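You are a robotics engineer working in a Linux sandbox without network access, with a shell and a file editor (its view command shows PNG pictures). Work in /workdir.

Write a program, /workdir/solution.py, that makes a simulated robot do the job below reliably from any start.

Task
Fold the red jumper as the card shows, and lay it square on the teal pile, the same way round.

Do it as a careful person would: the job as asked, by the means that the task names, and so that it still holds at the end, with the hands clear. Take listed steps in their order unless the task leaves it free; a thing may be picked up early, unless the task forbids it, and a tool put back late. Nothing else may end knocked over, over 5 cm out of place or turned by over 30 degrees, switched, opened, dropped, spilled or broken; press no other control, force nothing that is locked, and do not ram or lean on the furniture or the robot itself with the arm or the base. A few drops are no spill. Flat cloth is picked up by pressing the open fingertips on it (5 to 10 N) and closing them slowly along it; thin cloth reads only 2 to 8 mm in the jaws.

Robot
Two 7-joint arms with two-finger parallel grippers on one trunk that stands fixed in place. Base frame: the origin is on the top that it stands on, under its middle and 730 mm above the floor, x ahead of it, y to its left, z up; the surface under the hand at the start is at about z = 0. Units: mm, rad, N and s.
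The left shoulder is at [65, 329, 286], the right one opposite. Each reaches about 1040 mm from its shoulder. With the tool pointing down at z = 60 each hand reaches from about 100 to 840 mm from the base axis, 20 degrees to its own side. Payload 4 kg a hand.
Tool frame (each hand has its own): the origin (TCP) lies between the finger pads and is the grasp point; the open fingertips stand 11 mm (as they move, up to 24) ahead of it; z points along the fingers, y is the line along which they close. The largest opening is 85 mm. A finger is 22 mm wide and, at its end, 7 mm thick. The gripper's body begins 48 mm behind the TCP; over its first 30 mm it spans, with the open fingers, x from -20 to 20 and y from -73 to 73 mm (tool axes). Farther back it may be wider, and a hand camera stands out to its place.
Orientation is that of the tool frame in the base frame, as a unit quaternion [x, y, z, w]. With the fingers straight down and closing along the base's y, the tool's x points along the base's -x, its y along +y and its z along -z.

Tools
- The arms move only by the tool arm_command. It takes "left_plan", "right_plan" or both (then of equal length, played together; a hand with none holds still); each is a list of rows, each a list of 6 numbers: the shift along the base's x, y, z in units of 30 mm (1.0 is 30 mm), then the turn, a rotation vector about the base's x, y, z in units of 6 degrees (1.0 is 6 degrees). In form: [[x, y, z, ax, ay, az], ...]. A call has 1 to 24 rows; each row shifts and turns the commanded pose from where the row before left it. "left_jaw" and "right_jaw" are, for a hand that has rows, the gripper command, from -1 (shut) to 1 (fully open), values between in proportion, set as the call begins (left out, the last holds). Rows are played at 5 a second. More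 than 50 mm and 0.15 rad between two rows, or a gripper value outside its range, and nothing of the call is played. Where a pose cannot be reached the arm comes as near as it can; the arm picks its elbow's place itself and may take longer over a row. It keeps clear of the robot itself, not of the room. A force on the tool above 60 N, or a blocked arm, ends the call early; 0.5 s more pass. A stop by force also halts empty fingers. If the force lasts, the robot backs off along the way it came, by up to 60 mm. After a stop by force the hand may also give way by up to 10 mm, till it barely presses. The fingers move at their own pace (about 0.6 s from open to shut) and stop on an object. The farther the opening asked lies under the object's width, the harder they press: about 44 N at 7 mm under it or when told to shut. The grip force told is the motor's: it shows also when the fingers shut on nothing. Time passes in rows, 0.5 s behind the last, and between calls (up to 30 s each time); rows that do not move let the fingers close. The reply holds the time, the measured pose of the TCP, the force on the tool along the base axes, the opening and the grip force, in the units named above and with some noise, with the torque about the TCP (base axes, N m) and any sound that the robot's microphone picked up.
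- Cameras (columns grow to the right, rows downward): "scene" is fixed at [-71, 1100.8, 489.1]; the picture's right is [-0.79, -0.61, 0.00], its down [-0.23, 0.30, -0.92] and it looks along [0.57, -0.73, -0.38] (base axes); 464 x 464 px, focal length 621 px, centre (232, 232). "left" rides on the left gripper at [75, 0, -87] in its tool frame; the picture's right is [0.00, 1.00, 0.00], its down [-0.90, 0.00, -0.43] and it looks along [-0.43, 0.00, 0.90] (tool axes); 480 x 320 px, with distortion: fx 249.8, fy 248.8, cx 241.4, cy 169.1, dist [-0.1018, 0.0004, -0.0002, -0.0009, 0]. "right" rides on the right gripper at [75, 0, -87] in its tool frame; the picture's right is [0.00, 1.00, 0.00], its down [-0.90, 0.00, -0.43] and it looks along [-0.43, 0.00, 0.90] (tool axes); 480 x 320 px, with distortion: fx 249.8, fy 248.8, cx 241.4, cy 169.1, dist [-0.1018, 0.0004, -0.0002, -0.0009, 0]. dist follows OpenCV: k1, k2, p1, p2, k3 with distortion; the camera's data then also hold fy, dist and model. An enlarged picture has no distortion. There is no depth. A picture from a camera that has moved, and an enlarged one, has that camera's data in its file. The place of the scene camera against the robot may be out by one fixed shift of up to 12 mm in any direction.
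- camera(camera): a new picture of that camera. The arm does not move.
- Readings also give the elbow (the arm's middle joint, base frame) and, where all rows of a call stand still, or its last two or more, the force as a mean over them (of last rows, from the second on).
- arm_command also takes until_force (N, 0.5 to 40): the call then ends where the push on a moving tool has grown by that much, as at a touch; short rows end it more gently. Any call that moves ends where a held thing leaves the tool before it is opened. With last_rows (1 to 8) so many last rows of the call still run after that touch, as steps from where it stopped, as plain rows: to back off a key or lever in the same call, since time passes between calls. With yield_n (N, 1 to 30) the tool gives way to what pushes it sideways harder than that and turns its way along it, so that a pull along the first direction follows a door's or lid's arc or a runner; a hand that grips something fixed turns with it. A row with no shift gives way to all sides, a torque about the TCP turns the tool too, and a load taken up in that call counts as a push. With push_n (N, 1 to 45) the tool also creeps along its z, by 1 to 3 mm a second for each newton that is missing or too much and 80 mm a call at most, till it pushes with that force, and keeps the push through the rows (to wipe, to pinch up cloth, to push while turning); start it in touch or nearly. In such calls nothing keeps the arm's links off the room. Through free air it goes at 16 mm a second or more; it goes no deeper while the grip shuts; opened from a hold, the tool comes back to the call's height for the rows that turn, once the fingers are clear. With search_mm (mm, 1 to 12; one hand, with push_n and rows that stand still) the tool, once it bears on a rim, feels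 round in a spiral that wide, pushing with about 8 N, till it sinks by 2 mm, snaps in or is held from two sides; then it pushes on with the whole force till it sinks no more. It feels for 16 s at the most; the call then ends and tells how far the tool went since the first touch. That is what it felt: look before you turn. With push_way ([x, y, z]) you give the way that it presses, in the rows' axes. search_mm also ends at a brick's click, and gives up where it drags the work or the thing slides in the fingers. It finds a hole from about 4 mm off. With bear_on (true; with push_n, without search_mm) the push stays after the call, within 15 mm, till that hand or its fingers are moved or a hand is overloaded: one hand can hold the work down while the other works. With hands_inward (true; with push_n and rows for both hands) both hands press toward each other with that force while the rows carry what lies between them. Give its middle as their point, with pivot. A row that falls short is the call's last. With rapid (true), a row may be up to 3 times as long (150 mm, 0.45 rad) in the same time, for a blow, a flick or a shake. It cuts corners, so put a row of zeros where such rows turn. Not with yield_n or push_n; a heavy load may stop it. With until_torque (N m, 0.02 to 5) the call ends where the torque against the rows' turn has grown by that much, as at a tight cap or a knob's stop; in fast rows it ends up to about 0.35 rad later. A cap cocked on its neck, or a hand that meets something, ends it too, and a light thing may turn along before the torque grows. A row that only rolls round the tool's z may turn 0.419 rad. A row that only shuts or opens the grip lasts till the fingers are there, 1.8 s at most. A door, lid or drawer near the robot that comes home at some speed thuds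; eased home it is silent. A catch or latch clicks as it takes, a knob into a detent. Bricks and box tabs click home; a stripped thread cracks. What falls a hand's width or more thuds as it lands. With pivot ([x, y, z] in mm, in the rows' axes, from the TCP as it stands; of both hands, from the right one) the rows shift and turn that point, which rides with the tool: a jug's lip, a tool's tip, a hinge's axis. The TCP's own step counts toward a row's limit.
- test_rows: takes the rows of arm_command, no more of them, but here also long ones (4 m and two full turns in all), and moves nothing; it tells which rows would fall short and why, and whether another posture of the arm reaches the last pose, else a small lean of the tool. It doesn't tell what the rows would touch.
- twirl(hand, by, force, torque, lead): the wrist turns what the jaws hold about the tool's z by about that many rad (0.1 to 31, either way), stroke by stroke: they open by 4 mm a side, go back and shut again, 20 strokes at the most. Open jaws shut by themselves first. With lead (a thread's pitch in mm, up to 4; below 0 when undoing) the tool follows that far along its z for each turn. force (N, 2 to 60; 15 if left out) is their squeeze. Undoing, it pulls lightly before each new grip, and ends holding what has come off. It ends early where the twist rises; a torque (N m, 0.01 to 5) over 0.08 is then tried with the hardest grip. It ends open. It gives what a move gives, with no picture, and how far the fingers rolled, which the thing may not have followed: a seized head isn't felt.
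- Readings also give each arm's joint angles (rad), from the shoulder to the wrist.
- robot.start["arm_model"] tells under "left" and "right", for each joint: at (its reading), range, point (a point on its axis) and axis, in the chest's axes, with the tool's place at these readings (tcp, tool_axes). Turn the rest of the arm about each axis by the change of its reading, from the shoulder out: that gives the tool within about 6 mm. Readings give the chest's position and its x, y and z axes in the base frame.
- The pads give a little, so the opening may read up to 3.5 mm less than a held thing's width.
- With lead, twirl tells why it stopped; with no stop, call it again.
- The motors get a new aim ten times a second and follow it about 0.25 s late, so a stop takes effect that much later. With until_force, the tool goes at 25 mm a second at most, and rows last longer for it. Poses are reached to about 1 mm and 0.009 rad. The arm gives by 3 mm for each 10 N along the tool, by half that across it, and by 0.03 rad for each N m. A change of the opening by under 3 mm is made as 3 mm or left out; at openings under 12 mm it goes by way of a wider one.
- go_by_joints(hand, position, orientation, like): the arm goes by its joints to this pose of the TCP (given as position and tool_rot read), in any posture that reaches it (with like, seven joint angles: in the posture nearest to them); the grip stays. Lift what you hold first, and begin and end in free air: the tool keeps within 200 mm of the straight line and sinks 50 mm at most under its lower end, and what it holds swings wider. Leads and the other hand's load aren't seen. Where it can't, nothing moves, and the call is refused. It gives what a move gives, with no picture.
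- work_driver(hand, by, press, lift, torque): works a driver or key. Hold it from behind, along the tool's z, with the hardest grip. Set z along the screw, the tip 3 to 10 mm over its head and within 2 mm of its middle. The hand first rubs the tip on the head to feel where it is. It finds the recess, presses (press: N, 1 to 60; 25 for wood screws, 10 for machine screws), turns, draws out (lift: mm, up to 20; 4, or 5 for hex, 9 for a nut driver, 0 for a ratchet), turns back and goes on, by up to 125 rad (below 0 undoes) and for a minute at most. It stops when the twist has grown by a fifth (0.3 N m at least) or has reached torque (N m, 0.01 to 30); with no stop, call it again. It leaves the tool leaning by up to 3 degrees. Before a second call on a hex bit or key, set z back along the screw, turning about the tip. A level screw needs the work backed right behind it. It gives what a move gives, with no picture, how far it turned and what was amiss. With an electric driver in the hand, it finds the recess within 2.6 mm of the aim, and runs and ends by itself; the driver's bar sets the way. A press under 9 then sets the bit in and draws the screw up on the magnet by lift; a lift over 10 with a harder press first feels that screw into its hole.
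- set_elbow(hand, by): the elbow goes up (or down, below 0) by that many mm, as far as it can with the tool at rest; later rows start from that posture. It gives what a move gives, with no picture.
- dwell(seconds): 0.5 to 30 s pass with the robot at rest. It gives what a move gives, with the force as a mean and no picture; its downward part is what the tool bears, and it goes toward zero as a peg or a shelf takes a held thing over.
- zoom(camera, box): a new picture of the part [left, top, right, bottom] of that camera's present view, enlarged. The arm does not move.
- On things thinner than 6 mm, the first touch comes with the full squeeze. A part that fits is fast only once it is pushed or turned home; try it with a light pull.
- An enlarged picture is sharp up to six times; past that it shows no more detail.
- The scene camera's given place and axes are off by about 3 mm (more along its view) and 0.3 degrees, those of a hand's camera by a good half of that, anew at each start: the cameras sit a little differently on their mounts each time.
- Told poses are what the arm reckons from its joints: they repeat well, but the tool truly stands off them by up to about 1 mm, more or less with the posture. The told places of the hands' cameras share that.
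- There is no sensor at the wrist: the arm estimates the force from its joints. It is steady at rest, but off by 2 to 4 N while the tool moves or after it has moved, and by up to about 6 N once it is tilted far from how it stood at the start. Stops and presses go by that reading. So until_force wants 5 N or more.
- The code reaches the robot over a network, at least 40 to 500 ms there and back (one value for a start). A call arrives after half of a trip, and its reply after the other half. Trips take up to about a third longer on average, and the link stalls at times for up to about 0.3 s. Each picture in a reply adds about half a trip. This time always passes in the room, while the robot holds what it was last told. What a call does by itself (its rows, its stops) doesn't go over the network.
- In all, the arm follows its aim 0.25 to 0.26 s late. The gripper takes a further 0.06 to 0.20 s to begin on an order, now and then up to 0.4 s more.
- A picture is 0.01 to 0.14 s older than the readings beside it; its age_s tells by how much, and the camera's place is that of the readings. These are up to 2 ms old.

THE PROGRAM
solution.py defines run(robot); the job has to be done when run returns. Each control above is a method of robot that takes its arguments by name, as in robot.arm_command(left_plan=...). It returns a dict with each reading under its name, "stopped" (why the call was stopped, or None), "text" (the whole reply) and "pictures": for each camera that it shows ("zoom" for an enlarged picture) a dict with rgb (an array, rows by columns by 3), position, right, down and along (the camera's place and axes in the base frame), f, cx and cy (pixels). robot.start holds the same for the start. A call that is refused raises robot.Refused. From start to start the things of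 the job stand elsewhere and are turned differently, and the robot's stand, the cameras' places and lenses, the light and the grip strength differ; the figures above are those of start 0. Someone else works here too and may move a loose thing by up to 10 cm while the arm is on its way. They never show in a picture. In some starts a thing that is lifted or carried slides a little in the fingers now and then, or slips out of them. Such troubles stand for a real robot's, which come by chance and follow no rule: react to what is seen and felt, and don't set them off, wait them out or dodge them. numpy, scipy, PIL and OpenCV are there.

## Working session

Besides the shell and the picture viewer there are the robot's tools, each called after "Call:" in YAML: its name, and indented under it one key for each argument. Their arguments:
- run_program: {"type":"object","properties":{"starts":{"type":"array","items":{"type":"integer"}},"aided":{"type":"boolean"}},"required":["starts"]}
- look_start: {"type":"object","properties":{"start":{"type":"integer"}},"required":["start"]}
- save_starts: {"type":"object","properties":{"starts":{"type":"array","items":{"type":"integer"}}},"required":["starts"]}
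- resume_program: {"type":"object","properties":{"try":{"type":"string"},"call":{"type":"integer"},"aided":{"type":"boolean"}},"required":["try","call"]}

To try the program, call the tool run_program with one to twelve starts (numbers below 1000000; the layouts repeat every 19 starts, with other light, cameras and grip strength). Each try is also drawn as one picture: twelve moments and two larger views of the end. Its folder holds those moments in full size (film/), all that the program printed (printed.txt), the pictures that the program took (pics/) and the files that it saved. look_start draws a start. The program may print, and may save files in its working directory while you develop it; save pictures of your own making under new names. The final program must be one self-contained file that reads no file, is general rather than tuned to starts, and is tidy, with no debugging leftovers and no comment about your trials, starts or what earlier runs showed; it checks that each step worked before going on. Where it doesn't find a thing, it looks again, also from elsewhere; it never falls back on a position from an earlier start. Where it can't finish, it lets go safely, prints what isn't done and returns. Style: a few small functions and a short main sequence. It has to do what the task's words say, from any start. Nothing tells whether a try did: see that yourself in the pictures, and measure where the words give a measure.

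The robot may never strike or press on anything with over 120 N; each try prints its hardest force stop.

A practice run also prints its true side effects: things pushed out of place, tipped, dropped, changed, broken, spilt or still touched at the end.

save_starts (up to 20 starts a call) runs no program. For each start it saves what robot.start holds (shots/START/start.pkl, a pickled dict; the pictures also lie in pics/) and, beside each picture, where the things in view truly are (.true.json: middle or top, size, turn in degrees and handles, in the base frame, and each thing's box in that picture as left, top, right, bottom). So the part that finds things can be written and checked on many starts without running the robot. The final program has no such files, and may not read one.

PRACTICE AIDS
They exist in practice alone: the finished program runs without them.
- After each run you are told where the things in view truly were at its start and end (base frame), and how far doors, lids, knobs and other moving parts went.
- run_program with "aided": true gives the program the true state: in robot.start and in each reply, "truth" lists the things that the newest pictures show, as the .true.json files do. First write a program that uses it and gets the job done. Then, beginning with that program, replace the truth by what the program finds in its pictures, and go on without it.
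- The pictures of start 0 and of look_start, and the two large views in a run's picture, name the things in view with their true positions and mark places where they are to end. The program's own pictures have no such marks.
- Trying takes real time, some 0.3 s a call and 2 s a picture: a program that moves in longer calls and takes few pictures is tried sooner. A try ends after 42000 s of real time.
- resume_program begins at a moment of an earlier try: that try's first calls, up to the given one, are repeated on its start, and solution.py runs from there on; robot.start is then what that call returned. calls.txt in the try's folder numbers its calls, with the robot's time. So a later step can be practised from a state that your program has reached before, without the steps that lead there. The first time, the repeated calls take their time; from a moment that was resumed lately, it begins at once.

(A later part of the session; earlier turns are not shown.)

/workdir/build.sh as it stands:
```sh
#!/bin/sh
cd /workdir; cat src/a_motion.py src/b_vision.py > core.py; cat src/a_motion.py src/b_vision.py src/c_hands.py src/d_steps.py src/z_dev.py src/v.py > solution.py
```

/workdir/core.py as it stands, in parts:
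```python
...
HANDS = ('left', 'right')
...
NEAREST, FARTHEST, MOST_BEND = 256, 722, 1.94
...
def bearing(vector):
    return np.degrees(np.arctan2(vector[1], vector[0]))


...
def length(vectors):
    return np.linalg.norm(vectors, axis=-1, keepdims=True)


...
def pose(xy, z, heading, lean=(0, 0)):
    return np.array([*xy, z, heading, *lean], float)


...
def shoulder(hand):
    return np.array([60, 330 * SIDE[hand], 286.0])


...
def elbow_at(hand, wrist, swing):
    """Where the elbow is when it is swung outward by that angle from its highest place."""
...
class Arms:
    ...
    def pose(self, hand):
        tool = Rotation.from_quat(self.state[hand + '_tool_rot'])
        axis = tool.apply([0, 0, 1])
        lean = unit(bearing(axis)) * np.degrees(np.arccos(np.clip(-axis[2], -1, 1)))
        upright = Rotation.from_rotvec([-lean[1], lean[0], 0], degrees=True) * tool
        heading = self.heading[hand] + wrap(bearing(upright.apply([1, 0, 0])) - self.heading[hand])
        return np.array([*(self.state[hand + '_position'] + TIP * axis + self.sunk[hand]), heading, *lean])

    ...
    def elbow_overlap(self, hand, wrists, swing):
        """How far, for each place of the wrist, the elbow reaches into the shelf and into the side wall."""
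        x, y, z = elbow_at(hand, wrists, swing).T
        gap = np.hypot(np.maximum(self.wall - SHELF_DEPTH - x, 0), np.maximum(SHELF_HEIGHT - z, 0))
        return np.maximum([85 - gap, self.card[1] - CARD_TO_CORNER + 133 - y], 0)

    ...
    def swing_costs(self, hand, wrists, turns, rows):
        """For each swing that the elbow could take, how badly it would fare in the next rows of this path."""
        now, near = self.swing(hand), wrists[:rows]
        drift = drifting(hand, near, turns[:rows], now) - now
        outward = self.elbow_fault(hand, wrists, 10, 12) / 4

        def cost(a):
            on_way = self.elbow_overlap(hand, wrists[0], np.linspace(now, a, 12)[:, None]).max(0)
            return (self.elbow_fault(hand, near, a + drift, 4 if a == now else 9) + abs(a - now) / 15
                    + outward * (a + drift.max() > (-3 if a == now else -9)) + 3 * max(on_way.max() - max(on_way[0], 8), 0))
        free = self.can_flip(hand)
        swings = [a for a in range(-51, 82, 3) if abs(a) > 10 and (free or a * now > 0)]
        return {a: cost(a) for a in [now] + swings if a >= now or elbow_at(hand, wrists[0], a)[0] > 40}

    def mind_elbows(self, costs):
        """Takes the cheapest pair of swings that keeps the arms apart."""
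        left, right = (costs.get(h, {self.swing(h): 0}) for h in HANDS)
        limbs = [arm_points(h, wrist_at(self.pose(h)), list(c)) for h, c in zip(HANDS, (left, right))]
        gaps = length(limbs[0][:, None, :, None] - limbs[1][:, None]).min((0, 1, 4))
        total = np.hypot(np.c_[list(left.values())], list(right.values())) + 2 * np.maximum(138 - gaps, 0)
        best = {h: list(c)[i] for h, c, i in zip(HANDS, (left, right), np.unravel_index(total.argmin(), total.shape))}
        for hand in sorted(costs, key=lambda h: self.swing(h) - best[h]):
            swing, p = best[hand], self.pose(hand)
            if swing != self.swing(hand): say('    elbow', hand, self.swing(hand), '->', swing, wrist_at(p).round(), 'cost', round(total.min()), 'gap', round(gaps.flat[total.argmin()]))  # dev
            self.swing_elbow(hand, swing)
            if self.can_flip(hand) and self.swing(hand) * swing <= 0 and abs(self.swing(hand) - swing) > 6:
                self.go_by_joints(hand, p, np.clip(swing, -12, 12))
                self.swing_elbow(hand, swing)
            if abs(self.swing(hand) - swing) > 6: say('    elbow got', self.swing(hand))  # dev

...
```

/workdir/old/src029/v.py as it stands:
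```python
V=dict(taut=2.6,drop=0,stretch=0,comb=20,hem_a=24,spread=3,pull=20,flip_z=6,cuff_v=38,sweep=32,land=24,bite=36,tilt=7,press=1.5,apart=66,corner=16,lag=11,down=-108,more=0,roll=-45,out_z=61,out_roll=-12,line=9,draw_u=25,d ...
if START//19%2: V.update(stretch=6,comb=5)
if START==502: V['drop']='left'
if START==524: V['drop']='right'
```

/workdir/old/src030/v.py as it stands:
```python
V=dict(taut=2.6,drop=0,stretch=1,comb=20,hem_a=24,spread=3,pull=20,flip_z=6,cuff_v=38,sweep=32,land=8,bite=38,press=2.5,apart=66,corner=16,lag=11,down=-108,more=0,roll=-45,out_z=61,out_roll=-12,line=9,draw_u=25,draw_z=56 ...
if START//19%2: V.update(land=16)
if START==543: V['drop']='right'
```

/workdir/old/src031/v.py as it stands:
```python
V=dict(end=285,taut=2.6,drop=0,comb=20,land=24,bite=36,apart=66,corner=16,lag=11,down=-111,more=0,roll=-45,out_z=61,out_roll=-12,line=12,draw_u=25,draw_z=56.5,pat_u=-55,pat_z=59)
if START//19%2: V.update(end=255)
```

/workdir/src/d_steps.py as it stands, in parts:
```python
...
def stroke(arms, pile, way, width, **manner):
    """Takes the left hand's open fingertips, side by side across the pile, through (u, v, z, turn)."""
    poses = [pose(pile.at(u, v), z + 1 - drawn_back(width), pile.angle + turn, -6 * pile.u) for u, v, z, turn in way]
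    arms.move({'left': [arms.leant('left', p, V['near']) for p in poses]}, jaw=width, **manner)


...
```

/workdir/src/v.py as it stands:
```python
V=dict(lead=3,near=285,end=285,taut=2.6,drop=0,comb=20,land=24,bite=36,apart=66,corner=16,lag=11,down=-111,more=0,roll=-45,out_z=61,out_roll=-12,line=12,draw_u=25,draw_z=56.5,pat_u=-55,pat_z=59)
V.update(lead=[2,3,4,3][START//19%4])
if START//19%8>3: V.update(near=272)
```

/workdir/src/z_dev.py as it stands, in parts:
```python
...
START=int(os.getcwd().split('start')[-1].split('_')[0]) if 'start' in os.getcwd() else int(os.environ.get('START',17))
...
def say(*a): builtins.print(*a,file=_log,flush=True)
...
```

```bash
cd /workdir && cat > /tmp/e5.py <<'EOF'
import sys; sys.path.insert(0,'my'); from ed import *
sub(A,'''        x, y, z = elbow_at(hand, wrists, swing).T
''','''        elbows = elbow_at(hand, wrists, swing)
        (x, y, z), sideways = elbows.T, np.sin(np.radians(bearing((wrists - elbows).T))) ** 2
''')
sub(A,"np.maximum([85 - gap,","np.maximum([85 + 18 * sideways - gap,")
sub(A,"if abs(a) > 10 and (free or a * now > 0)]","if abs(a) > 10 and abs(a - now) > 4 and (free or a * now > 0)]")
sub(D,"p, V['near'])","p, NEAREST + 16)")
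open('src/v.py','w').write("""V=dict(lead=2,end=285,taut=2.6,drop=0,comb=20,land=24,bite=36,apart=66,corner=16,lag=11,down=-111,more=0,roll=-45,out_z=61,out_roll=-12,line=12,draw_u=25,draw_z=56.5,pat_u=-55,pat_z=59)
if START//19%2: V.update(lead=3)
""")
EOF
python3 /tmp/e5.py && ./build.sh && (for k in 7 10 2 9; do Q=1 START=19 python3 my/dry.py $k 2>&1 | cut -c1-160 | grep -v fault > /tmp/a$k.txt & done; wait; cat /tmp/a7.txt /tmp/a10.txt /tmp/a2.txt /tmp/a9.txt); nproc
```

```text
===== 7
variant {'lead': 3, 'end': 285, 'taut': 2.6, 'drop': 0, 'comb': 20, 'land': 24, 'bite': 36, 'apart': 66, 'corner': 16, 'lag': 11, 'down': -111, 'more': 0, 'roll
    elbow right 0 -> -12 [254. -76. 514.] cost 1 gap 488
    tips [348.7 151.5] [432.9   2.6]
   KIN right [383. -20. 204.] [383. -20. 514.] 503 [ 0.76  0.43 -0.    1.66 -0.    1.05 -1.42] gap 220 ['shelf 158 50']
    elbow left 0 -> -12 [350. 200. 512.] cost 1 gap 222
    elbow right 0 -> -18 [383. -20. 514.] cost 1 gap 222
    elbow left -33 -> -15 [316. 335. 439.] cost 2 gap 515
    elbow right -3 -> -12 [ 316. -330.  439.] cost 2 gap 515
    elbow left -22 -> -33 [325. 269. 339.] cost 1 gap 228
    elbow right -18 -> -33 [ 325. -272.  341.] cost 1 gap 228
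    hem [137.3 104. ] [ 137.3 -124. ] 320.7
    elbow got -12
    elbow left 19 -> 12 [135.  90. 334.] cost 61 gap 175
    elbow left 17 -> -21 [289. 107. 488.] cost 3 gap 234
    elbow right -17 -> -33 [ 380. -127.  443.] cost 1 gap 206
   KIN right [ 492. -127.   32.] [ 463. -127.  341.] 454 [ 0.98  0.89  0.82  1.84 -0.92  0.74 -1.24] gap 129 []
    elbow right -35 -> -30 [ 463. -127.  341.] cost 3 gap 146
    frame [169.7 -10. ] 1.3027551975274565e-14 30:121/-121 55:179/-177 100:267/-265 160:336/-336 220:143/-143 280:137/-137 340:133/-133 ends -2 354
   KIN right [ 384. -140.  194.] [ 384. -140.  504.] 434 [ 0.32  0.3  -0.27  1.91  0.1   0.94 -0.63] gap 337 ['shelf 165 51']
    elbow right 5 -> -21 [ 384. -140.  504.] cost 2 gap 351
    elbow left 1 -> -12 [232. 181. 462.] cost 1 gap 153
   KIN right [505. 117. 125.] [464. 149. 431.] 643 [ 1.18  1.02  0.78  1.02 -0.5   1.26 -0.55] gap 132 []
    elbow right -38 -> -33 [464. 149. 381.] cost 0 gap 144
    elbow left -19 -> -12 [246. 161. 333.] cost 38 gap 119
   KIN left [232. 119.  24.] [238. 151. 333.] 256 [ 1.04  0.57  0.34  2.49 -1.41  0.27  0.64] gap 115 []
    elbow right -21 -> -45 [464.  11. 374.] cost 5 gap 143
    elbow right -36 -> -30 [ 464. -105.  311.] cost 7 gap 136
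    elbow right -32 -> -18 [ 464. -137.  386.] cost 9 gap 137
   KIN left [384. 120. 194.] [384. 120. 504.] 443 [ 0.42  0.32 -0.21  1.88  0.08  0.95 -0.66] gap 333 ['shelf 163 51']
    elbow left 4 -> -21 [384. 120. 504.] cost 2 gap 354
    elbow got 12
   KIN right [ 233. -157.  135.] [ 255. -189.  442.] 287 [-0.3   0.29 -1.12  2.39  0.25  0.61 -1.  ] gap 131 []
    elbow right 19 -> -12 [ 255. -189.  382.] cost 10 gap 134
   KIN left [ 505. -119.   25.] [ 464. -151.  331.] 630 [ 1.17  1.14  0.72  1.1  -0.54  1.07 -0.54] gap 122 []
    elbow left -26 -> -45 [464. -31. 374.] cost 1 gap 146
   KIN right [231. -90.  73.] [219. -19. 374.] 360 [ 1.77  0.72  0.97  2.16 -0.58  0.79 -0.42] gap 135 []
    elbow left -36 -> -30 [464.  85. 311.] cost 0 gap 143
    elbow left -31 -> -24 [464. 117. 386.] cost 0 gap 140
    elbow left 2 -> -30 [312. 297. 380.] cost 2 gap 497
    elbow right -2 -> -24 [ 312. -317.  382.] cost 3 gap 528
    elbow right -27 -> -33 [ 312. -261.  333.] cost 0 gap 432
    elbow right 1 -> -27 [ 274. -140.  454.] cost 24 gap 260
    elbow left 7 -> -27 [274. 120. 454.] cost 24 gap 260
   KIN left [513.  56.  27.] [467. 110. 329.] 465 [ 0.96  0.89  0.74  1.8  -1.14  0.7  -1.15] gap 133 []
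    elbow left -32 -> -27 [467. 110. 329.] cost 10 gap 149
    elbow left -4 -> -12 [155.  55. 328.] cost 1 gap 262
    elbow got -12
    elbow right -7 -> -15 [185. -89. 331.] cost 1 gap 226
    band -20 8 moved 0
    elbow got -12
    band 10 0 moved 0
rows 748
===== 10
variant {'lead': 3, 'end': 285, 'taut': 2.6, 'drop': 0, 'comb': 20, 'land': 24, 'bite': 36, 'apart': 66, 'corner': 16, 'lag': 11, 'down': -111, 'more': 0, 'roll
    elbow got -12
    tips [448.1 329.3] [453.  158.4]
    elbow left 0 -> -12 [458. 332. 392.] cost 1 gap 175
    elbow left -8 -> -18 [423. 331. 348.] cost 4 gap 178
   KIN right [438. 159. 124.] [438. 157. 434.] 634 [ 1.02  0.9   0.25  1.07 -0.21  1.19 -1.92] gap 132 []
    elbow right -7 -> 12 [413. 117. 455.] cost 8 gap 147
   KIN left [354. 348. 195.] [354. 348. 505.] 368 [ 0.99  0.87  1.85  2.13 -0.84  1.41  1.89] gap 132 []
   KIN left [299. 360. 242.] [325. 359. 551.] 376 [ 0.92  0.99  2.14  2.11 -0.7   1.69  1.33] gap 115 []
   KIN right [ 193. -280.  173.] [ 319. -280.  456.] 314 [-0.49  0.22 -0.79  2.31  0.03  1.08  1.58] gap 403 ['side [ 140. -373.  697.]']
    elbow right 13 -> -12 [ 326. -281.  440.] cost 2 gap 355
   KIN left [331. 386. 178.] [323. 386. 488.] 336 [ 0.55  1.4   2.3   2.23 -0.96  2.    0.39] gap 405 []
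   KIN left [323. 386. 194.] [323. 386. 504.] 346 [ 0.54  1.38  2.34  2.2  -0.9   2.02  0.33] gap 398 []
    hem [187.3 152. ] [187.3 -74. ] 368.7
    elbow left -2 -> -15 [158.  98. 330.] cost 16 gap 175
    elbow right 30 -> -21 [305. -77. 466.] cost 3 gap 232
    elbow left -19 -> -27 [448. 155. 459.] cost 1 gap 232
    frame [217.7  39.4] 1.3100957223589636e-14 30:120/-119 55:177/-176 100:263/-262 160:336/-336 220:143/-142 280:137/-136 340:131/-132 ends 0 354
    elbow right 9 -> -15 [433. -91. 504.] cost 2 gap 358
    elbow left 5 -> -12 [280. 218. 383.] cost 1 gap 176
    elbow right -22 -> -36 [515. 179. 331.] cost 1 gap 150
    elbow right -12 -> -21 [515. -54. 311.] cost 1 gap 159
    elbow got 12
    elbow right 15 -> -12 [ 281. -104.  484.] cost 2 gap 267
    elbow left 8 -> -15 [433. 169. 504.] cost 2 gap 351
    elbow left -13 -> -39 [515.  18. 373.] cost 2 gap 160
    elbow left -29 -> -21 [515. 134. 311.] cost 4 gap 140
    elbow left -22 -> -12 [515. 166. 386.] cost 1 gap 140
    elbow right 0 -> -12 [ 280. -121.  504.] cost 1 gap 323
    elbow right 0 -> -12 [283. -56. 502.] cost 1 gap 190
    elbow got 12
    elbow left 6 -> -15 [343. 203. 488.] cost 1 gap 440
    elbow right 0 -> -12 [ 323. -236.  504.] cost 1 gap 405
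    elbow right 0 -> -12 [283. -56. 502.] cost 1 gap 190
    elbow left -3 -> -21 [323. 169. 454.] cost 2 gap 260
    elbow right 1 -> -24 [323. -91. 454.] cost 2 gap 260
    elbow got -12
    band -20 8 moved 0
    band 10 0 moved 0
rows 765
===== 2
variant {'lead': 3, 'end': 285, 'taut': 2.6, 'drop': 0, 'comb': 20, 'land': 24, 'bite': 36, 'apart': 66, 'corner': 16, 'lag': 11, 'down': -111, 'more': 0, 'roll
    tips [394.1  47.1] [ 445.7 -115.9]
    elbow left 0 -> -12 [403.  52. 383.] cost 1 gap 175
    elbow right 0 -> -12 [ 456. -114.  383.] cost 1 gap 175
    elbow got -12
    hem [227.3 -24. ] [ 227.3 -248. ] 410.7
    elbow left 20 -> 12 [204.  38. 329.] cost 3 gap 175
    elbow right 5 -> -15 [ 347. -251.  467.] cost 3 gap 230
    elbow left 24 -> -12 [347. -21. 467.] cost 3 gap 230
    frame [ 261.7 -136. ] 1.3027551975274564e-14 30:125/-124 55:181/-181 100:267/-267 160:336/-336 220:143/-143 280:137/-137 340:131/-131 ends -2 354
    elbow right 7 -> -12 [ 479. -266.  504.] cost 1 gap 337
   KIN right [597. -11. 125.] [565.  21. 432.] 632 [ 0.81  0.92  0.46  1.08 -0.24  1.16 -0.43] gap 129 []
    elbow got 12
    elbow right 12 -> 51 [ 565. -229.  312.] cost 7 gap 197
    elbow left 22 -> 12 [565. -11. 387.] cost 1 gap 215
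    elbow got 12
    elbow got 12
    elbow right 5 -> -15 [ 385. -299.  488.] cost 1 gap 484
    elbow right 1 -> -15 [ 369. -266.  454.] cost 1 gap 260
    elbow left 19 -> 12 [552. -13. 445.] cost 1 gap 247
    elbow got 12
    elbow got -12
    band -20 8 moved 0
    band 10 0 moved 0
rows 750
===== 9
variant {'lead': 3, 'end': 285, 'taut': 2.6, 'drop': 0, 'comb': 20, 'land': 24, 'bite': 36, 'apart': 66, 'corner': 16, 'lag': 11, 'down': -111, 'more': 0, 'roll
    tips [460.9 350.7] [529.2 193.9]
    elbow right 9 -> -12 [390.  -9. 534.] cost 1 gap 380
    elbow right -3 -> -12 [ 390. -265.  504.] cost 1 gap 601
    hem [227.3 170. ] [227.3 -56. ] 410.7
    frame [261.7  56.2] 0.11552110887107059 30:124/-124 55:180/-181 100:266/-271 160:336/-334 220:142/-143 280:136/-137 340:132/-132 ends -2 355
    elbow got 12
    elbow right 16 -> -18 [337. -87. 484.] cost 2 gap 277
    elbow right 0 -> -12 [350. -39. 502.] cost 1 gap 190
    elbow right 0 -> -12 [ 390. -218.  504.] cost 1 gap 404
    elbow right 0 -> -15 [350. -39. 502.] cost 1 gap 190
    band -20 8 moved 0
    band 10 0 moved 0
rows 726
2
```

```bash
cd /workdir && for d in runs/033_start694 runs/033_start713 runs/031_start580; do echo == $d; sed -n '/tips/,/drawn/p' $d/log.txt | grep -v "^      " | cut -c1-170; done
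```

```text
== runs/033_start694
    tips [445.6 329.3] [457.8 159. ]
[heap held] t=43.7 real=208 l:[285, 494, 200, 45, 0, 0] F[0, -1, 1] w85.1 sw2 r:[424, 247, 14, 0, 0, 1] F[-1, 1, 9] w14.3 sw9
    elbow right 8 -> -12 [383. 102. 458.] cost 1 gap 392
    elbow right 1 -> -18 [ 324. -207.  563.] cost 1 gap 591
    elbow got 0
[down] t=95.8 real=721 l:[456, 330, 3, -116, 7, 0] F[0, -1, 2] w30.4 sw2 r:[468, 159, 0, -63, 0, 0] F[-1, 2, 3] w29.7 sw1
[shut] t=97.9 real=723 l:[456, 330, 3, -116, 8, 0] F[-1, -2, 1] w0.0 sw2 r:[468, 159, 0, -63, 0, 0] F[-1, 1, 0] w0.0 sw1
[pinched] t=97.9 real=723 l:[456, 330, 3, -116, 8, 0] F[-1, -2, 1] w0.0 sw2 r:[468, 159, 0, -63, 0, 0] F[-1, 1, 0] w0.0 sw1
[slack] t=108.1 real=732 l:[146, 365, 325, 90, -32, 0] F[1, 0, 1] w0.0 sw3 r:[146, -249, 325, 90, -32, 0] F[-3, 0, -2] w0.0 sw0
[up 0.6 -0.6] t=111.2 real=737 l:[146, 393, 325, 90, -33, 0] F[0, -2, -1] w0.0 sw3 r:[147, -278, 326, 90, -33, 0] F[-2, -2, -2] w0.0 sw0
[up 0.6 -0.6] t=114.2 real=739 l:[146, 392, 326, 90, -32, 0] F[0, -1, -1] w0.0 sw3 r:[146, -292, 324, 90, -32, 0] F[-1, -1, -3] w0.0 sw0
[up 0.6 0.0] t=117.2 real=742 l:[146, 393, 325, 90, -33, 0] F[1, -1, 0] w0.0 sw3 r:[146, -306, 325, 90, -32, 0] F[-2, 0, -1] w0.0 sw0
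[up 0.6 -1.1] t=120.4 real=745 l:[147, 393, 325, 90, -32, 0] F[1, 0, 0] w0.0 sw3 r:[146, -322, 325, 90, -32, 0] F[0, -1, -1] w0.0 sw0
    elbow right 4 -> -12 [ 330. -297.  439.] cost 1 gap 581
[drawn] t=132.8 real=760 l:[358, 370, 12, 70, 0, 0] F[0, -1, 2] w0.0 sw-3 r:[357, -299, 11, 111, 0, 0] F[1, 0, 0] w0.0 sw-10
== runs/033_start713
    tips [446.9 329.5] [456.4 158.1]
[heap held] t=35.3 real=130 l:[283, 494, 200, 45, 0, 0] F[1, 0, 1] w85.2 sw1 r:[423, 246, 14, 0, 0, 0] F[1, 0, 6] w15.9 sw9
    elbow right 8 -> -12 [381.  98. 459.] cost 1 gap 391
    elbow right 1 -> -21 [ 324. -208.  562.] cost 1 gap 572
[down] t=81.4 real=513 l:[457, 331, 4, -117, 7, 0] F[1, -1, 1] w30.0 sw1 r:[467, 159, 0, -64, 0, 0] F[3, 0, 1] w30.0 sw-13
[shut] t=82.7 real=514 l:[457, 330, 3, -117, 8, -1] F[2, 0, 1] w0.0 sw2 r:[467, 158, 0, -64, 0, 0] F[2, 0, 1] w0.0 sw-13
[pinched] t=82.7 real=514 l:[457, 330, 3, -117, 8, -1] F[2, 0, 1] w0.0 sw2 r:[467, 158, 0, -64, 0, 0] F[2, 0, 1] w0.0 sw-13
[slack] t=91.5 real=523 l:[146, 366, 325, 90, -32, 0] F[0, 0, 2] w0.0 sw3 r:[146, -250, 325, 90, -32, 0] F[1, 2, -2] w0.0 sw2
[up 0.9 0.1] t=94.6 real=527 l:[146, 393, 325, 90, -33, 0] F[-1, -1, 3] w0.0 sw3 r:[147, -277, 324, 90, -33, -1] F[0, 1, -2] w0.0 sw2
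[up 0.9 0.6] t=96.8 real=529 l:[146, 393, 325, 90, -33, 0] F[-1, -1, 2] w0.0 sw3 r:[145, -292, 325, 90, -32, 1] F[0, 2, -3] w0.0 sw2
[up 0.9 0.3] t=99.1 real=531 l:[146, 394, 325, 90, -32, 0] F[-1, -2, 2] w0.0 sw3 r:[146, -307, 325, 90, -32, 0] F[0, 1, -3] w0.0 sw2
[up 0.9 0.1] t=101.4 real=533 l:[146, 393, 325, 90, -32, 0] F[0, -1, 1] w0.0 sw3 r:[146, -322, 325, 90, -32, 0] F[0, 1, -4] w0.0 sw3
    elbow right -2 -> -12 [ 330. -297.  439.] cost 1 gap 575
    elbow got -5
[drawn] t=111.2 real=574 l:[358, 370, 12, 70, 0, 0] F[0, 0, 1] w0.0 sw-3 r:[358, -299, 12, 110, 0, 0] F[0, 0, -1] w0.0 sw-6
== runs/031_start580
    tips [447.8 329.3] [456.4 158.1]
[down] t=49.6 real=77 l:[459, 330, 6, -117, 5, 0] F[0, 1, 8] w29.9 sw2 r:[467, 159, 3, -64, 0, 1] F[-1, -1, 6] w29.9 sw-1
[shut] t=51.0 real=143 l:[458, 330, 5, -117, 6, 0] F[0, 1, 8] w3.2 sw3 r:[466, 159, 4, -64, 0, 0] F[-1, 0, 7] w3.6 sw-1
    truth centre=[419, 257, 23] own_corners=[[472, 341, 6], [473, 143, 10], [426, 208, 9], [365, 271, 3]] neck=[488, 256, 2] top_z=86 0.19
    elbow right 8 -> -12 [ 329. -156.  586.] drift [-6.]
    elbow right -3 -> -15 [ 329. -219.  601.] drift [4.]
    elbow right 0 -> -12 [ 329. -250.  604.] drift [1.]
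    elbow got 1
   TROUBLE arm_command stopped in row 4 (right hand): the arm was blocked (upper arm on something outside); the commanded pose is now the measured one [] [([171.3, 364.7,
[slack] t=67.6 real=782 l:[159, 365, 317, 83, -30, 0] F[-1, 0, -1] w3.2 sw2 r:[159, -235, 316, 85, -30, 0] F[1, -1, 0] w3.2 sw22
    elbow right 22 -> -12 [ 329. -277.  604.] drift [2.]
    elbow got -4
[up -0.3 5.2] t=80.5 real=1257 l:[145, 392, 325, 90, -33, 0] F[1, -6, -2] w3.2 sw2 r:[146, -276, 325, 90, -33, 0] F[-2, 3, 2] w3.2 sw-5
    elbow right -5 -> -15 [ 329. -237.  594.] drift [3.]
    elbow got -8
    elbow right 3 -> -12 [ 329. -236.  595.] drift [1.]
    elbow got 3
    elbow right 3 -> -30 [ 341. -240.  396.] drift [20.]
    elbow got 3
    elbow right 25 -> -12 [ 362. -241.  346.] drift [-4.]
[drawn] t=97.9 real=1874 l:[362, 370, 12, 70, 0, 0] F[0, 1, -1] w2.7 sw-2 r:[362, -240, 12, 110, 0, 0] F[-1, -3, 0] w2.7 sw-10
```

```bash
cd /workdir && cat > /tmp/e6.py <<'EOF'
import sys; sys.path.insert(0,'my'); from ed import *
sub(A,'''        (x, y, z), sideways = elbows.T, np.sin(np.radians(bearing((wrists - elbows).T))) ** 2
''','''        (x, y, z), axle = elbows.T, np.cross(elbows - shoulder(hand), wrists - elbows)
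        needed = np.interp(abs(axle / length(axle)).T[0], [0.65, 0.85], [85, 101])
''')
sub(A,"np.maximum([85 + 18 * sideways - gap,","np.maximum([needed - gap,")
EOF
python3 /tmp/e6.py && ./build.sh && (for k in 7 10; do Q=1 START=19 python3 my/dry.py $k 2>&1 | cut -c1-160 | grep -v fault > /tmp/a$k.txt & done; wait; cat /tmp/a7.txt /tmp/a10.txt)
```

```text
===== 7
variant {'lead': 3, 'end': 285, 'taut': 2.6, 'drop': 0, 'comb': 20, 'land': 24, 'bite': 36, 'apart': 66, 'corner': 16, 'lag': 11, 'down': -111, 'more': 0, 'roll
    elbow right 0 -> -12 [254. -76. 514.] cost 1 gap 488
    tips [348.7 151.5] [432.9   2.6]
   KIN right [383. -20. 204.] [383. -20. 514.] 503 [ 0.76  0.43 -0.    1.66 -0.    1.05 -1.42] gap 220 ['shelf 158 50']
    elbow left 0 -> -12 [350. 200. 512.] cost 1 gap 222
    elbow right 0 -> -15 [383. -20. 514.] cost 1 gap 222
    elbow got -12
    elbow left -33 -> -15 [316. 335. 439.] cost 6 gap 483
    elbow right -8 -> -18 [ 316. -330.  439.] cost 6 gap 483
    elbow left -17 -> -30 [325. 303. 344.] cost 1 gap 367
    hem [137.3 104. ] [ 137.3 -124. ] 320.7
    elbow got 12
    elbow left 22 -> 12 [174.  83. 476.] cost 13 gap 178
    elbow left 24 -> 12 [115.  87. 450.] cost 1 gap 175
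    elbow got -12
    elbow left 27 -> -21 [289. 107. 488.] cost 3 gap 234
    elbow right -17 -> -33 [ 380. -127.  443.] cost 1 gap 206
   KIN right [ 492. -127.   32.] [ 463. -127.  341.] 455 [ 0.98  0.89  0.82  1.84 -0.92  0.74 -1.24] gap 129 []
    elbow right -35 -> -30 [ 463. -127.  341.] cost 3 gap 146
    frame [169.7 -10. ] 1.3027551975274565e-14 30:121/-121 55:179/-177 100:267/-265 160:336/-336 220:143/-143 280:137/-137 340:133/-133 ends -2 354
   KIN right [ 384. -140.  194.] [ 384. -140.  504.] 434 [ 0.32  0.3  -0.27  1.91  0.1   0.94 -0.63] gap 337 ['shelf 165 51']
    elbow right 5 -> -18 [ 384. -140.  504.] cost 2 gap 355
    elbow left 4 -> -12 [238. 169. 382.] cost 1 gap 145
   KIN left [233. 136.  41.] [244. 163. 349.] 256 [ 1.    0.5   0.34  2.49 -1.07  0.29  0.35] gap 129 []
    elbow right -22 -> -45 [464.  11. 374.] cost 4 gap 143
   KIN left [232. 113.  46.] [235. 135. 356.] 271 [ 1.27  0.53  0.58  2.44 -1.06  0.39  0.25] gap 129 []
    elbow right -36 -> -30 [ 464. -105.  311.] cost 6 gap 136
    elbow right -32 -> -18 [ 464. -137.  386.] cost 8 gap 137
   KIN left [384. 120. 194.] [384. 120. 504.] 443 [ 0.42  0.32 -0.21  1.88  0.08  0.95 -0.66] gap 333 ['shelf 163 51']
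    elbow left 4 -> -18 [384. 120. 504.] cost 1 gap 358
   KIN left [ 505. -137.  100.] [ 464. -169.  406.] 653 [ 1.14  1.06  0.67  0.96 -0.43  1.24 -0.63] gap 132 []
    elbow right 6 -> -12 [ 255. -189.  382.] cost 1 gap 138
   KIN left [ 505. -119.   25.] [ 464. -151.  331.] 630 [ 1.14  1.12  0.64  1.1  -0.47  1.05 -0.58] gap 123 []
    elbow left -22 -> -45 [464. -31. 374.] cost 2 gap 146
   KIN right [231. -90.  73.] [219. -19. 374.] 360 [ 1.77  0.72  0.97  2.16 -0.58  0.79 -0.42] gap 135 []
    elbow left -36 -> -30 [464.  85. 311.] cost 0 gap 143
    elbow left -31 -> -24 [464. 117. 386.] cost 0 gap 140
    elbow left 2 -> -33 [312. 297. 382.] cost 2 gap 482
    elbow right -2 -> -27 [ 312. -317.  380.] cost 5 gap 513
    elbow right 1 -> -27 [ 274. -140.  454.] cost 23 gap 260
    elbow left 7 -> -27 [274. 120. 454.] cost 23 gap 260
   KIN left [513.  56.  27.] [467. 110. 329.] 465 [ 0.96  0.89  0.74  1.8  -1.14  0.7  -1.15] gap 133 []
    elbow left -32 -> -27 [467. 110. 329.] cost 10 gap 150
    elbow left -1 -> -12 [155.  55. 378.] cost 1 gap 264
    elbow left -9 -> -24 [187.  55. 331.] cost 1 gap 251
    elbow got -12
    elbow right -7 -> -15 [185. -89. 331.] cost 1 gap 168
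   KIN left [221. 442. 308.] [127. 384. 598.] 323 [-1.65 -0.66 -0.3   2.28 -0.47  1.27  0.03] gap 133 []
    band -20 8 moved 0
   KIN left [219. 446. 294.] [135. 394. 588.] 318 [-1.77 -0.64 -0.38  2.29 -0.49  1.27  0.21] gap 131 []
    band 10 0 moved 0
    elbow left -8 -> 12 [160. 536. 460.] cost 1 gap 384
rows 749
===== 10
variant {'lead': 3, 'end': 285, 'taut': 2.6, 'drop': 0, 'comb': 20, 'land': 24, 'bite': 36, 'apart': 66, 'corner': 16, 'lag': 11, 'down': -111, 'more': 0, 'roll
    tips [448.1 329.3] [453.  158.4]
    elbow got -12
    elbow got -11
    hem [187.3 152. ] [187.3 -74. ] 368.7
    elbow left -2 -> -15 [158.  98. 330.] cost 10 gap 175
    elbow right 30 -> -21 [305. -77. 466.] cost 3 gap 232
    elbow left -19 -> -27 [448. 155. 459.] cost 1 gap 232
    frame [217.7  39.4] 1.3100957223589636e-14 30:120/-119 55:177/-176 100:263/-262 160:336/-336 220:143/-142 280:137/-136 340:131/-132 ends 0 354
    elbow right 9 -> -15 [433. -91. 504.] cost 2 gap 358
    elbow left 5 -> -12 [280. 218. 383.] cost 1 gap 176
    elbow right -22 -> -33 [515. 179. 331.] cost 1 gap 153
    elbow right -8 -> -18 [515. -54. 311.] cost 1 gap 168
    elbow got 12
    elbow right 15 -> -12 [ 281. -104.  484.] cost 2 gap 267
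    elbow left 8 -> -15 [433. 169. 504.] cost 2 gap 351
    elbow left -13 -> -39 [515.  18. 373.] cost 2 gap 160
    elbow left -29 -> -21 [515. 134. 311.] cost 4 gap 140
    elbow left -22 -> -12 [515. 166. 386.] cost 1 gap 140
    elbow right 0 -> -12 [ 280. -121.  504.] cost 1 gap 323
    elbow right 0 -> -12 [283. -56. 502.] cost 1 gap 190
    elbow got 12
    elbow left 7 -> -15 [343. 220. 466.] cost 1 gap 457
    elbow right 0 -> -12 [ 323. -236.  504.] cost 1 gap 405
    elbow right 0 -> -12 [283. -56. 502.] cost 1 gap 190
    elbow left -3 -> -21 [323. 169. 454.] cost 2 gap 260
    elbow right 1 -> -24 [323. -91. 454.] cost 2 gap 260
    band -20 8 moved 0
    band 10 0 moved 0
rows 762
```

```bash
cd /workdir && cat > /tmp/e7.py <<'EOF'
import sys; sys.path.insert(0,'my'); from ed import *
sub(A,'''        for hand in sorted(costs, key=lambda h: self.swing(h) - best[h]):
            swing, p = best[hand], self.pose(hand)
            if swing != self.swing(hand): say(''','''        for hand in sorted((h for h in HANDS if best[h] != self.swing(h)), key=lambda h: self.swing(h) - best[h]):
            swing, p = best[hand], self.pose(hand)
            say(''')
EOF
python3 /tmp/e7.py && ./build.sh && (for k in 7 10; do Q=1 START=19 python3 my/dry.py $k 2>&1 | cut -c1-160 | grep -v fault > /tmp/a$k.txt & done; wait; grep -c . /tmp/a7.txt /tmp/a10.txt; grep -E "KIN|got|rows|Trace" /tmp/a7.txt /tmp/a10.txt); cp -r src old/src034
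```

```text
/tmp/a7.txt:52
/tmp/a10.txt:30
/tmp/a7.txt:   KIN right [383. -20. 204.] [383. -20. 514.] 503 [ 0.76  0.43 -0.    1.66 -0.    1.05 -1.42] gap 220 ['shelf 158 50']
/tmp/a7.txt:   KIN right [ 155. -340.  347.] [ 276. -340.  633.] 409 [-1.5   0.65 -2.29  2.    0.15  1.85  0.63] gap 524 ['side [  79. -584.  621.]']
/tmp/a7.txt:   KIN right [ 156. -328.  298.] [ 276. -328.  584.] 368 [-1.31  0.76 -2.24  2.13  0.21  1.72  0.79] gap 545 ['side [ 135. -609.  593.]']
/tmp/a7.txt:   KIN right [ 384. -140.  194.] [ 384. -140.  504.] 434 [ 0.32  0.3  -0.27  1.91  0.1   0.94 -0.63] gap 337 ['shelf 165 51']
/tmp/a7.txt:   KIN left [233. 136.  41.] [244. 163. 349.] 256 [ 1.    0.5   0.34  2.49 -1.07  0.29  0.35] gap 129 []
/tmp/a7.txt:   KIN left [232. 113.  46.] [235. 135. 356.] 271 [ 1.14  0.5   0.4   2.44 -0.91  0.31  0.09] gap 132 []
/tmp/a7.txt:   KIN left [384. 120. 194.] [384. 120. 504.] 443 [ 0.42  0.32 -0.21  1.88  0.08  0.95 -0.66] gap 333 ['shelf 163 51']
/tmp/a7.txt:   KIN left [ 505. -137.  100.] [ 464. -169.  406.] 653 [ 1.14  1.06  0.67  0.96 -0.43  1.24 -0.63] gap 132 []
/tmp/a7.txt:   KIN left [ 505. -119.   25.] [ 464. -151.  331.] 630 [ 1.14  1.12  0.64  1.1  -0.47  1.05 -0.58] gap 123 []
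/tmp/a7.txt:   KIN right [231. -90.  73.] [219. -19. 374.] 360 [ 1.7   0.67  0.86  2.16 -0.48  0.75 -0.53] gap 130 []
/tmp/a7.txt:   KIN left [513.  56.  27.] [467. 110. 329.] 465 [ 0.96  0.89  0.74  1.8  -1.14  0.7  -1.15] gap 133 []
/tmp/a7.txt:   KIN left [216. 436. 322.] [111. 373. 607.] 328 [-1.31 -0.66 -0.16  2.26 -0.35  1.21 -0.33] gap 127 []
/tmp/a7.txt:   KIN left [226. 447. 294.] [143. 395. 588.] 320 [-1.63 -0.6  -0.37  2.29 -0.45  1.21  0.08] gap 129 []
/tmp/a7.txt:   KIN left [219. 446. 294.] [135. 394. 588.] 318 [-1.77 -0.64 -0.38  2.29 -0.49  1.27  0.21] gap 114 []
/tmp/a7.txt:rows 749
/tmp/a10.txt:   KIN left [553. -69.  25.] [ 515. -101.  331.] 628 [ 1.03  1.12  0.65  1.1  -0.49  1.04 -0.46] gap 133 []
/tmp/a10.txt:   KIN right [277. -18.  58.] [248. 103. 342.] 475 [ 0.9   0.78 -0.4   1.76  0.57  1.09 -1.63] gap 124 []
/tmp/a10.txt:rows 762
```

Call:
run_program:
  starts: [881,900,876,896,880,901,885,905,889,909,892,907]
  aided: true

```text
start 881: the program ran to its end; ended at 459 s after 245 calls; force stops 0; side effects: none; picture: runs/034_start881/film.png
truly, at the start (base frame, mm): red jumper middle [355.0, 73.0, 24.0], its own corners (two of the hem, then the upper outer ends) [[355.0, 170.0, 5.0], [455.0, -1.0, 3.0], [386.0, 34.0, 9.0], [302.0, 60.0, 3.0]], the middle of its top edge [417.0, 105.0, 1.0], 20% lying open; folding card middle [459.0, 474.0, 133.0], turned -92.0 degrees; folded teal jumper middle [186.0, 491.0, 38.0], turned -83.0 degrees; folded teal jumper middle [189.0, 504.0, 13.0], turned -85.0 degrees
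truly, at the end (base frame, mm): red jumper middle [239.0, 11.0, 12.0], its own corners (two of the hem, then the upper outer ends) [[336.0, 340.0, 16.0], [327.0, -357.0, 3.0], [179.0, -151.0, 1.0], [166.0, 153.0, 9.0]], the middle of its top edge [151.0, -3.0, 2.0], 43% lying open; folded teal jumper middle [186.0, 491.0, 38.0], turned -83.0 degrees; folded teal jumper middle [189.0, 504.0, 13.0], turned -85.0 degrees; folding card middle [459.0, 474.0, 133.0], turned -92.0 degrees
The jumper is not folded onto the pile: the step 'spread' did not work

start 900: the program ran to its end; ended at 440 s after 232 calls; force stops 0; side effects: none; picture: runs/034_start900/film.png
truly, at the start (base frame, mm): red jumper middle [355.0, 73.0, 24.0], its own corners (two of the hem, then the upper outer ends) [[355.0, 170.0, 5.0], [455.0, -1.0, 3.0], [386.0, 34.0, 9.0], [302.0, 60.0, 3.0]], the middle of its top edge [417.0, 105.0, 1.0], 20% lying open; folding card middle [459.0, 474.0, 133.0], turned -92.0 degrees; folded teal jumper middle [186.0, 491.0, 38.0], turned -83.0 degrees; folded teal jumper middle [189.0, 504.0, 13.0], turned -85.0 degrees
truly, at the end (base frame, mm): red jumper middle [229.0, 11.0, 9.0], its own corners (two of the hem, then the upper outer ends) [[309.0, 327.0, 16.0], [332.0, -324.0, 3.0], [178.0, -139.0, 3.0], [192.0, 171.0, 5.0]], the middle of its top edge [139.0, 11.0, 16.0], 44% lying open; folded teal jumper middle [186.0, 491.0, 38.0], turned -83.0 degrees; folded teal jumper middle [189.0, 504.0, 13.0], turned -85.0 degrees; folding card middle [459.0, 474.0, 133.0], turned -92.0 degrees
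The jumper is not folded onto the pile: the step 'spread' did not work

start 876: the program ran to its end; ended at 369 s after 183 calls; force stops 0; side effects: none; picture: runs/034_start876/film.png
truly, at the start (base frame, mm): red jumper middle [384.0, -31.0, 24.0], its own corners (two of the hem, then the upper outer ends) [[404.0, 64.0, 5.0], [466.0, -124.0, 3.0], [405.0, -76.0, 9.0], [329.0, -33.0, 3.0]], the middle of its top edge [451.0, -12.0, 1.0], 20% lying open; folding card middle [554.0, 309.0, 133.0], turned -90.0 degrees
truly, at the end (base frame, mm): red jumper middle [261.0, 436.0, 67.0], its own corners (two of the hem, then the upper outer ends) [[218.0, 419.0, 71.0], [243.0, 439.0, 69.0], [302.0, 383.0, 57.0], [328.0, 469.0, 60.0]], the middle of its top edge [374.0, 411.0, 49.0], 23% lying open; folded teal jumper middle [273.0, 418.0, 38.0], turned -115.0 degrees; folded teal jumper middle [277.0, 422.0, 13.0], turned -118.0 degrees; folding card middle [554.0, 309.0, 133.0], turned -90.0 degrees

start 896: the program ran to its end; ended at 349 s after 152 calls; force stops 0; side effects: none; picture: runs/034_start896/film.png
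truly, at the start (base frame, mm): red jumper middle [531.0, 23.0, 24.0], its own corners (two of the hem, then the upper outer ends) [[514.0, 119.0, 5.0], [641.0, -33.0, 3.0], [567.0, -10.0, 9.0], [480.0, 1.0, 3.0]], the middle of its top edge [586.0, 65.0, 1.0], 20% lying open; folding card middle [604.0, 410.0, 133.0], turned -89.0 degrees; folded teal jumper middle [326.0, 434.0, 38.0], turned -102.0 degrees; folded teal jumper middle [333.0, 440.0, 13.0], turned -105.0 degrees
truly, at the end (base frame, mm): red jumper middle [305.0, 443.0, 66.0], its own corners (two of the hem, then the upper outer ends) [[248.0, 421.0, 66.0], [282.0, 454.0, 75.0], [361.0, 410.0, 56.0], [374.0, 472.0, 64.0]], the middle of its top edge [420.0, 416.0, 50.0], 23% lying open; folded teal jumper middle [326.0, 434.0, 38.0], turned -102.0 degrees; folded teal jumper middle [333.0, 440.0, 13.0], turned -105.0 degrees; folding card middle [604.0, 410.0, 133.0], turned -89.0 degrees

start 880: the program ran to its end; ended at 345 s after 161 calls; force stops 0; side effects: none; picture: runs/034_start880/film.png
truly, at the start (base frame, mm): red jumper middle [479.0, -91.0, 24.0], its own corners (two of the hem, then the upper outer ends) [[520.0, -2.0, 5.0], [540.0, -199.0, 3.0], [491.0, -139.0, 9.0], [426.0, -80.0, 3.0]], the middle of its top edge [549.0, -87.0, 1.0], 20% lying open; folded teal jumper middle [331.0, 268.0, 38.0], turned -66.0 degrees; folding card middle [614.0, 325.0, 133.0], turned -89.0 degrees; folded teal jumper middle [331.0, 287.0, 13.0], turned -69.0 degrees
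truly, at the end (base frame, mm): red jumper middle [298.0, 264.0, 66.0], its own corners (two of the hem, then the upper outer ends) [[295.0, 206.0, 73.0], [297.0, 252.0, 73.0], [345.0, 264.0, 65.0], [337.0, 317.0, 66.0]], the middle of its top edge [402.0, 311.0, 53.0], 22% lying open; folded teal jumper middle [331.0, 268.0, 38.0], turned -66.0 degrees; folded teal jumper middle [331.0, 287.0, 13.0], turned -69.0 degrees; folding card middle [614.0, 325.0, 133.0], turned -89.0 degrees

start 901: the program ran to its end; ended at 371 s after 158 calls; force stops 0; side effects: none; picture: runs/034_start901/film.png
truly, at the start (base frame, mm): red jumper middle [486.0, -28.0, 24.0], its own corners (two of the hem, then the upper outer ends) [[475.0, 69.0, 5.0], [593.0, -89.0, 3.0], [520.0, -63.0, 9.0], [434.0, -46.0, 3.0]], the middle of its top edge [544.0, 12.0, 1.0], 20% lying open; folding card middle [614.0, 417.0, 133.0], turned -91.0 degrees; folded teal jumper middle [334.0, 461.0, 38.0], turned -109.0 degrees; folded teal jumper middle [339.0, 465.0, 13.0], turned -112.0 degrees
truly, at the end (base frame, mm): red jumper middle [314.0, 473.0, 66.0], its own corners (two of the hem, then the upper outer ends) [[254.0, 458.0, 65.0], [292.0, 486.0, 70.0], [357.0, 446.0, 59.0], [378.0, 481.0, 63.0]], the middle of its top edge [415.0, 434.0, 54.0], 21% lying open; folded teal jumper middle [340.0, 459.0, 38.0], turned -108.0 degrees; folded teal jumper middle [344.0, 463.0, 13.0], turned -111.0 degrees; folding card middle [614.0, 417.0, 133.0], turned -91.0 degrees

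start 885: the program ran to its end; ended at 342 s after 165 calls; force stops 0; side effects: none; picture: runs/034_start885/film.png
truly, at the start (base frame, mm): red jumper middle [429.0, -15.0, 24.0], its own corners (two of the hem, then the upper outer ends) [[421.0, 82.0, 5.0], [534.0, -80.0, 3.0], [462.0, -51.0, 9.0], [377.0, -32.0, 3.0]], the middle of its top edge [488.0, 23.0, 1.0], 20% lying open; folding card middle [607.0, 362.0, 133.0], turned -89.0 degrees; folded teal jumper middle [336.0, 388.0, 38.0], turned -93.0 degrees; folded teal jumper middle [345.0, 395.0, 13.0], turned -95.0 degrees
truly, at the end (base frame, mm): red jumper middle [331.0, 390.0, 67.0], its own corners (two of the hem, then the upper outer ends) [[286.0, 367.0, 63.0], [313.0, 395.0, 68.0], [376.0, 378.0, 56.0], [362.0, 404.0, 56.0]], the middle of its top edge [437.0, 379.0, 58.0], 20% lying open; folded teal jumper middle [370.0, 387.0, 38.0], turned -95.0 degrees; folded teal jumper middle [377.0, 394.0, 13.0], turned -98.0 degrees; folding card middle [607.0, 362.0, 133.0], turned -89.0 degrees

start 905: the program ran to its end; ended at 389 s after 174 calls; force stops 0; side effects: none; picture: runs/034_start905/film.png
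truly, at the start (base frame, mm): red jumper middle [394.0, -89.0, 24.0], its own corners (two of the hem, then the upper outer ends) [[406.0, 8.0, 5.0], [483.0, -174.0, 3.0], [419.0, -131.0, 9.0], [339.0, -95.0, 3.0]], the middle of its top edge [459.0, -64.0, 1.0], 20% lying open; folding card middle [555.0, 345.0, 133.0], turned -90.0 degrees; folded teal jumper middle [272.0, 388.0, 38.0], turned -111.0 degrees
truly, at the end (base frame, mm): red jumper middle [252.0, 399.0, 66.0], its own corners (two of the hem, then the upper outer ends) [[225.0, 415.0, 74.0], [225.0, 412.0, 70.0], [286.0, 366.0, 56.0], [310.0, 412.0, 64.0]], the middle of its top edge [353.0, 365.0, 59.0], 22% lying open; folded teal jumper middle [272.0, 388.0, 38.0], turned -111.0 degrees; folded teal jumper middle [276.0, 392.0, 13.0], turned -114.0 degrees; folding card middle [555.0, 345.0, 133.0], turned -90.0 degrees

start 889: the program ran to its end; ended at 377 s after 157 calls; force stops 0; side effects: none; picture: runs/034_start889/film.png
truly, at the start (base frame, mm): red jumper middle [530.0, -53.0, 24.0], its own corners (two of the hem, then the upper outer ends) [[553.0, 42.0, 5.0], [610.0, -147.0, 3.0], [550.0, -98.0, 9.0], [475.0, -53.0, 3.0]], the middle of its top edge [598.0, -35.0, 1.0], 20% lying open; folded teal jumper middle [320.0, 397.0, 38.0], turned -109.0 degrees; folded teal jumper middle [324.0, 402.0, 13.0], turned -112.0 degrees; folding card middle [606.0, 445.0, 133.0], turned -93.0 degrees
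truly, at the end (base frame, mm): red jumper middle [304.0, 407.0, 66.0], its own corners (two of the hem, then the upper outer ends) [[245.0, 373.0, 61.0], [282.0, 405.0, 67.0], [353.0, 361.0, 56.0], [360.0, 430.0, 62.0]], the middle of its top edge [408.0, 383.0, 56.0], 22% lying open; folded teal jumper middle [330.0, 395.0, 38.0], turned -109.0 degrees; folded teal jumper middle [334.0, 399.0, 13.0], turned -112.0 degrees; folding card middle [606.0, 445.0, 133.0], turned -93.0 degrees

start 909: the program ran to its end; ended at 336 s after 160 calls; force stops 0; side effects: none; picture: runs/034_start909/film.png
truly, at the start (base frame, mm): red jumper middle [496.0, 22.0, 24.0], its own corners (two of the hem, then the upper outer ends) [[505.0, 119.0, 5.0], [588.0, -60.0, 3.0], [522.0, -19.0, 9.0], [442.0, 15.0, 3.0]], the middle of its top edge [560.0, 49.0, 1.0], 20% lying open; folding card middle [605.0, 427.0, 133.0], turned -89.0 degrees; folded teal jumper middle [323.0, 444.0, 38.0], turned -90.0 degrees; folded teal jumper middle [330.0, 452.0, 13.0], turned -92.0 degrees
truly, at the end (base frame, mm): red jumper middle [304.0, 447.0, 67.0], its own corners (two of the hem, then the upper outer ends) [[271.0, 405.0, 66.0], [295.0, 451.0, 69.0], [364.0, 410.0, 70.0], [357.0, 486.0, 60.0]], the middle of its top edge [409.0, 428.0, 56.0], 20% lying open; folded teal jumper middle [323.0, 444.0, 38.0], turned -90.0 degrees; folded teal jumper middle [330.0, 452.0, 13.0], turned -92.0 degrees; folding card middle [605.0, 427.0, 133.0], turned -89.0 degrees

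start 892: the program ran to its end; ended at 371 s after 165 calls; force stops 0; side effects: none; picture: runs/034_start892/film.png
truly, at the start (base frame, mm): red jumper middle [409.0, 68.0, 24.0], its own corners (two of the hem, then the upper outer ends) [[436.0, 162.0, 5.0], [484.0, -30.0, 3.0], [427.0, 22.0, 9.0], [355.0, 71.0, 3.0]], the middle of its top edge [478.0, 82.0, 1.0], 20% lying open; folded teal jumper middle [285.0, 397.0, 38.0], turned -97.0 degrees; folded teal jumper middle [292.0, 403.0, 13.0], turned -100.0 degrees
truly, at the end (base frame, mm): red jumper middle [261.0, 405.0, 65.0], its own corners (two of the hem, then the upper outer ends) [[207.0, 357.0, 70.0], [239.0, 402.0, 66.0], [315.0, 381.0, 56.0], [311.0, 429.0, 60.0]], the middle of its top edge [376.0, 401.0, 52.0], 24% lying open; folded teal jumper middle [285.0, 397.0, 38.0], turned -97.0 degrees; folded teal jumper middle [292.0, 403.0, 13.0], turned -100.0 degrees; folding card middle [563.0, 459.0, 133.0], turned -89.0 degrees

start 907: the program ran to its end; ended at 423 s after 211 calls; force stops 0; side effects: none; picture: runs/034_start907/film.png
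truly, at the start (base frame, mm): red jumper middle [441.0, 191.0, 24.0], its own corners (two of the hem, then the upper outer ends) [[473.0, 283.0, 5.0], [511.0, 89.0, 3.0], [457.0, 144.0, 9.0], [387.0, 196.0, 3.0]], the middle of its top edge [510.0, 202.0, 1.0], 20% lying open; folded teal jumper middle [278.0, 641.0, 38.0], turned -123.0 degrees; folding card middle [561.0, 670.0, 133.0], turned -88.0 degrees; folded teal jumper middle [285.0, 643.0, 13.0], turned -125.0 degrees
truly, at the end (base frame, mm): red jumper middle [260.0, 654.0, 66.0], its own corners (two of the hem, then the upper outer ends) [[200.0, 628.0, 70.0], [230.0, 684.0, 68.0], [286.0, 590.0, 63.0], [336.0, 666.0, 67.0]], the middle of its top edge [355.0, 593.0, 55.0], 22% lying open; folded teal jumper middle [278.0, 641.0, 38.0], turned -123.0 degrees; folded teal jumper middle [285.0, 643.0, 13.0], turned -125.0 degrees; folding card middle [561.0, 670.0, 133.0], turned -88.0 degrees
```

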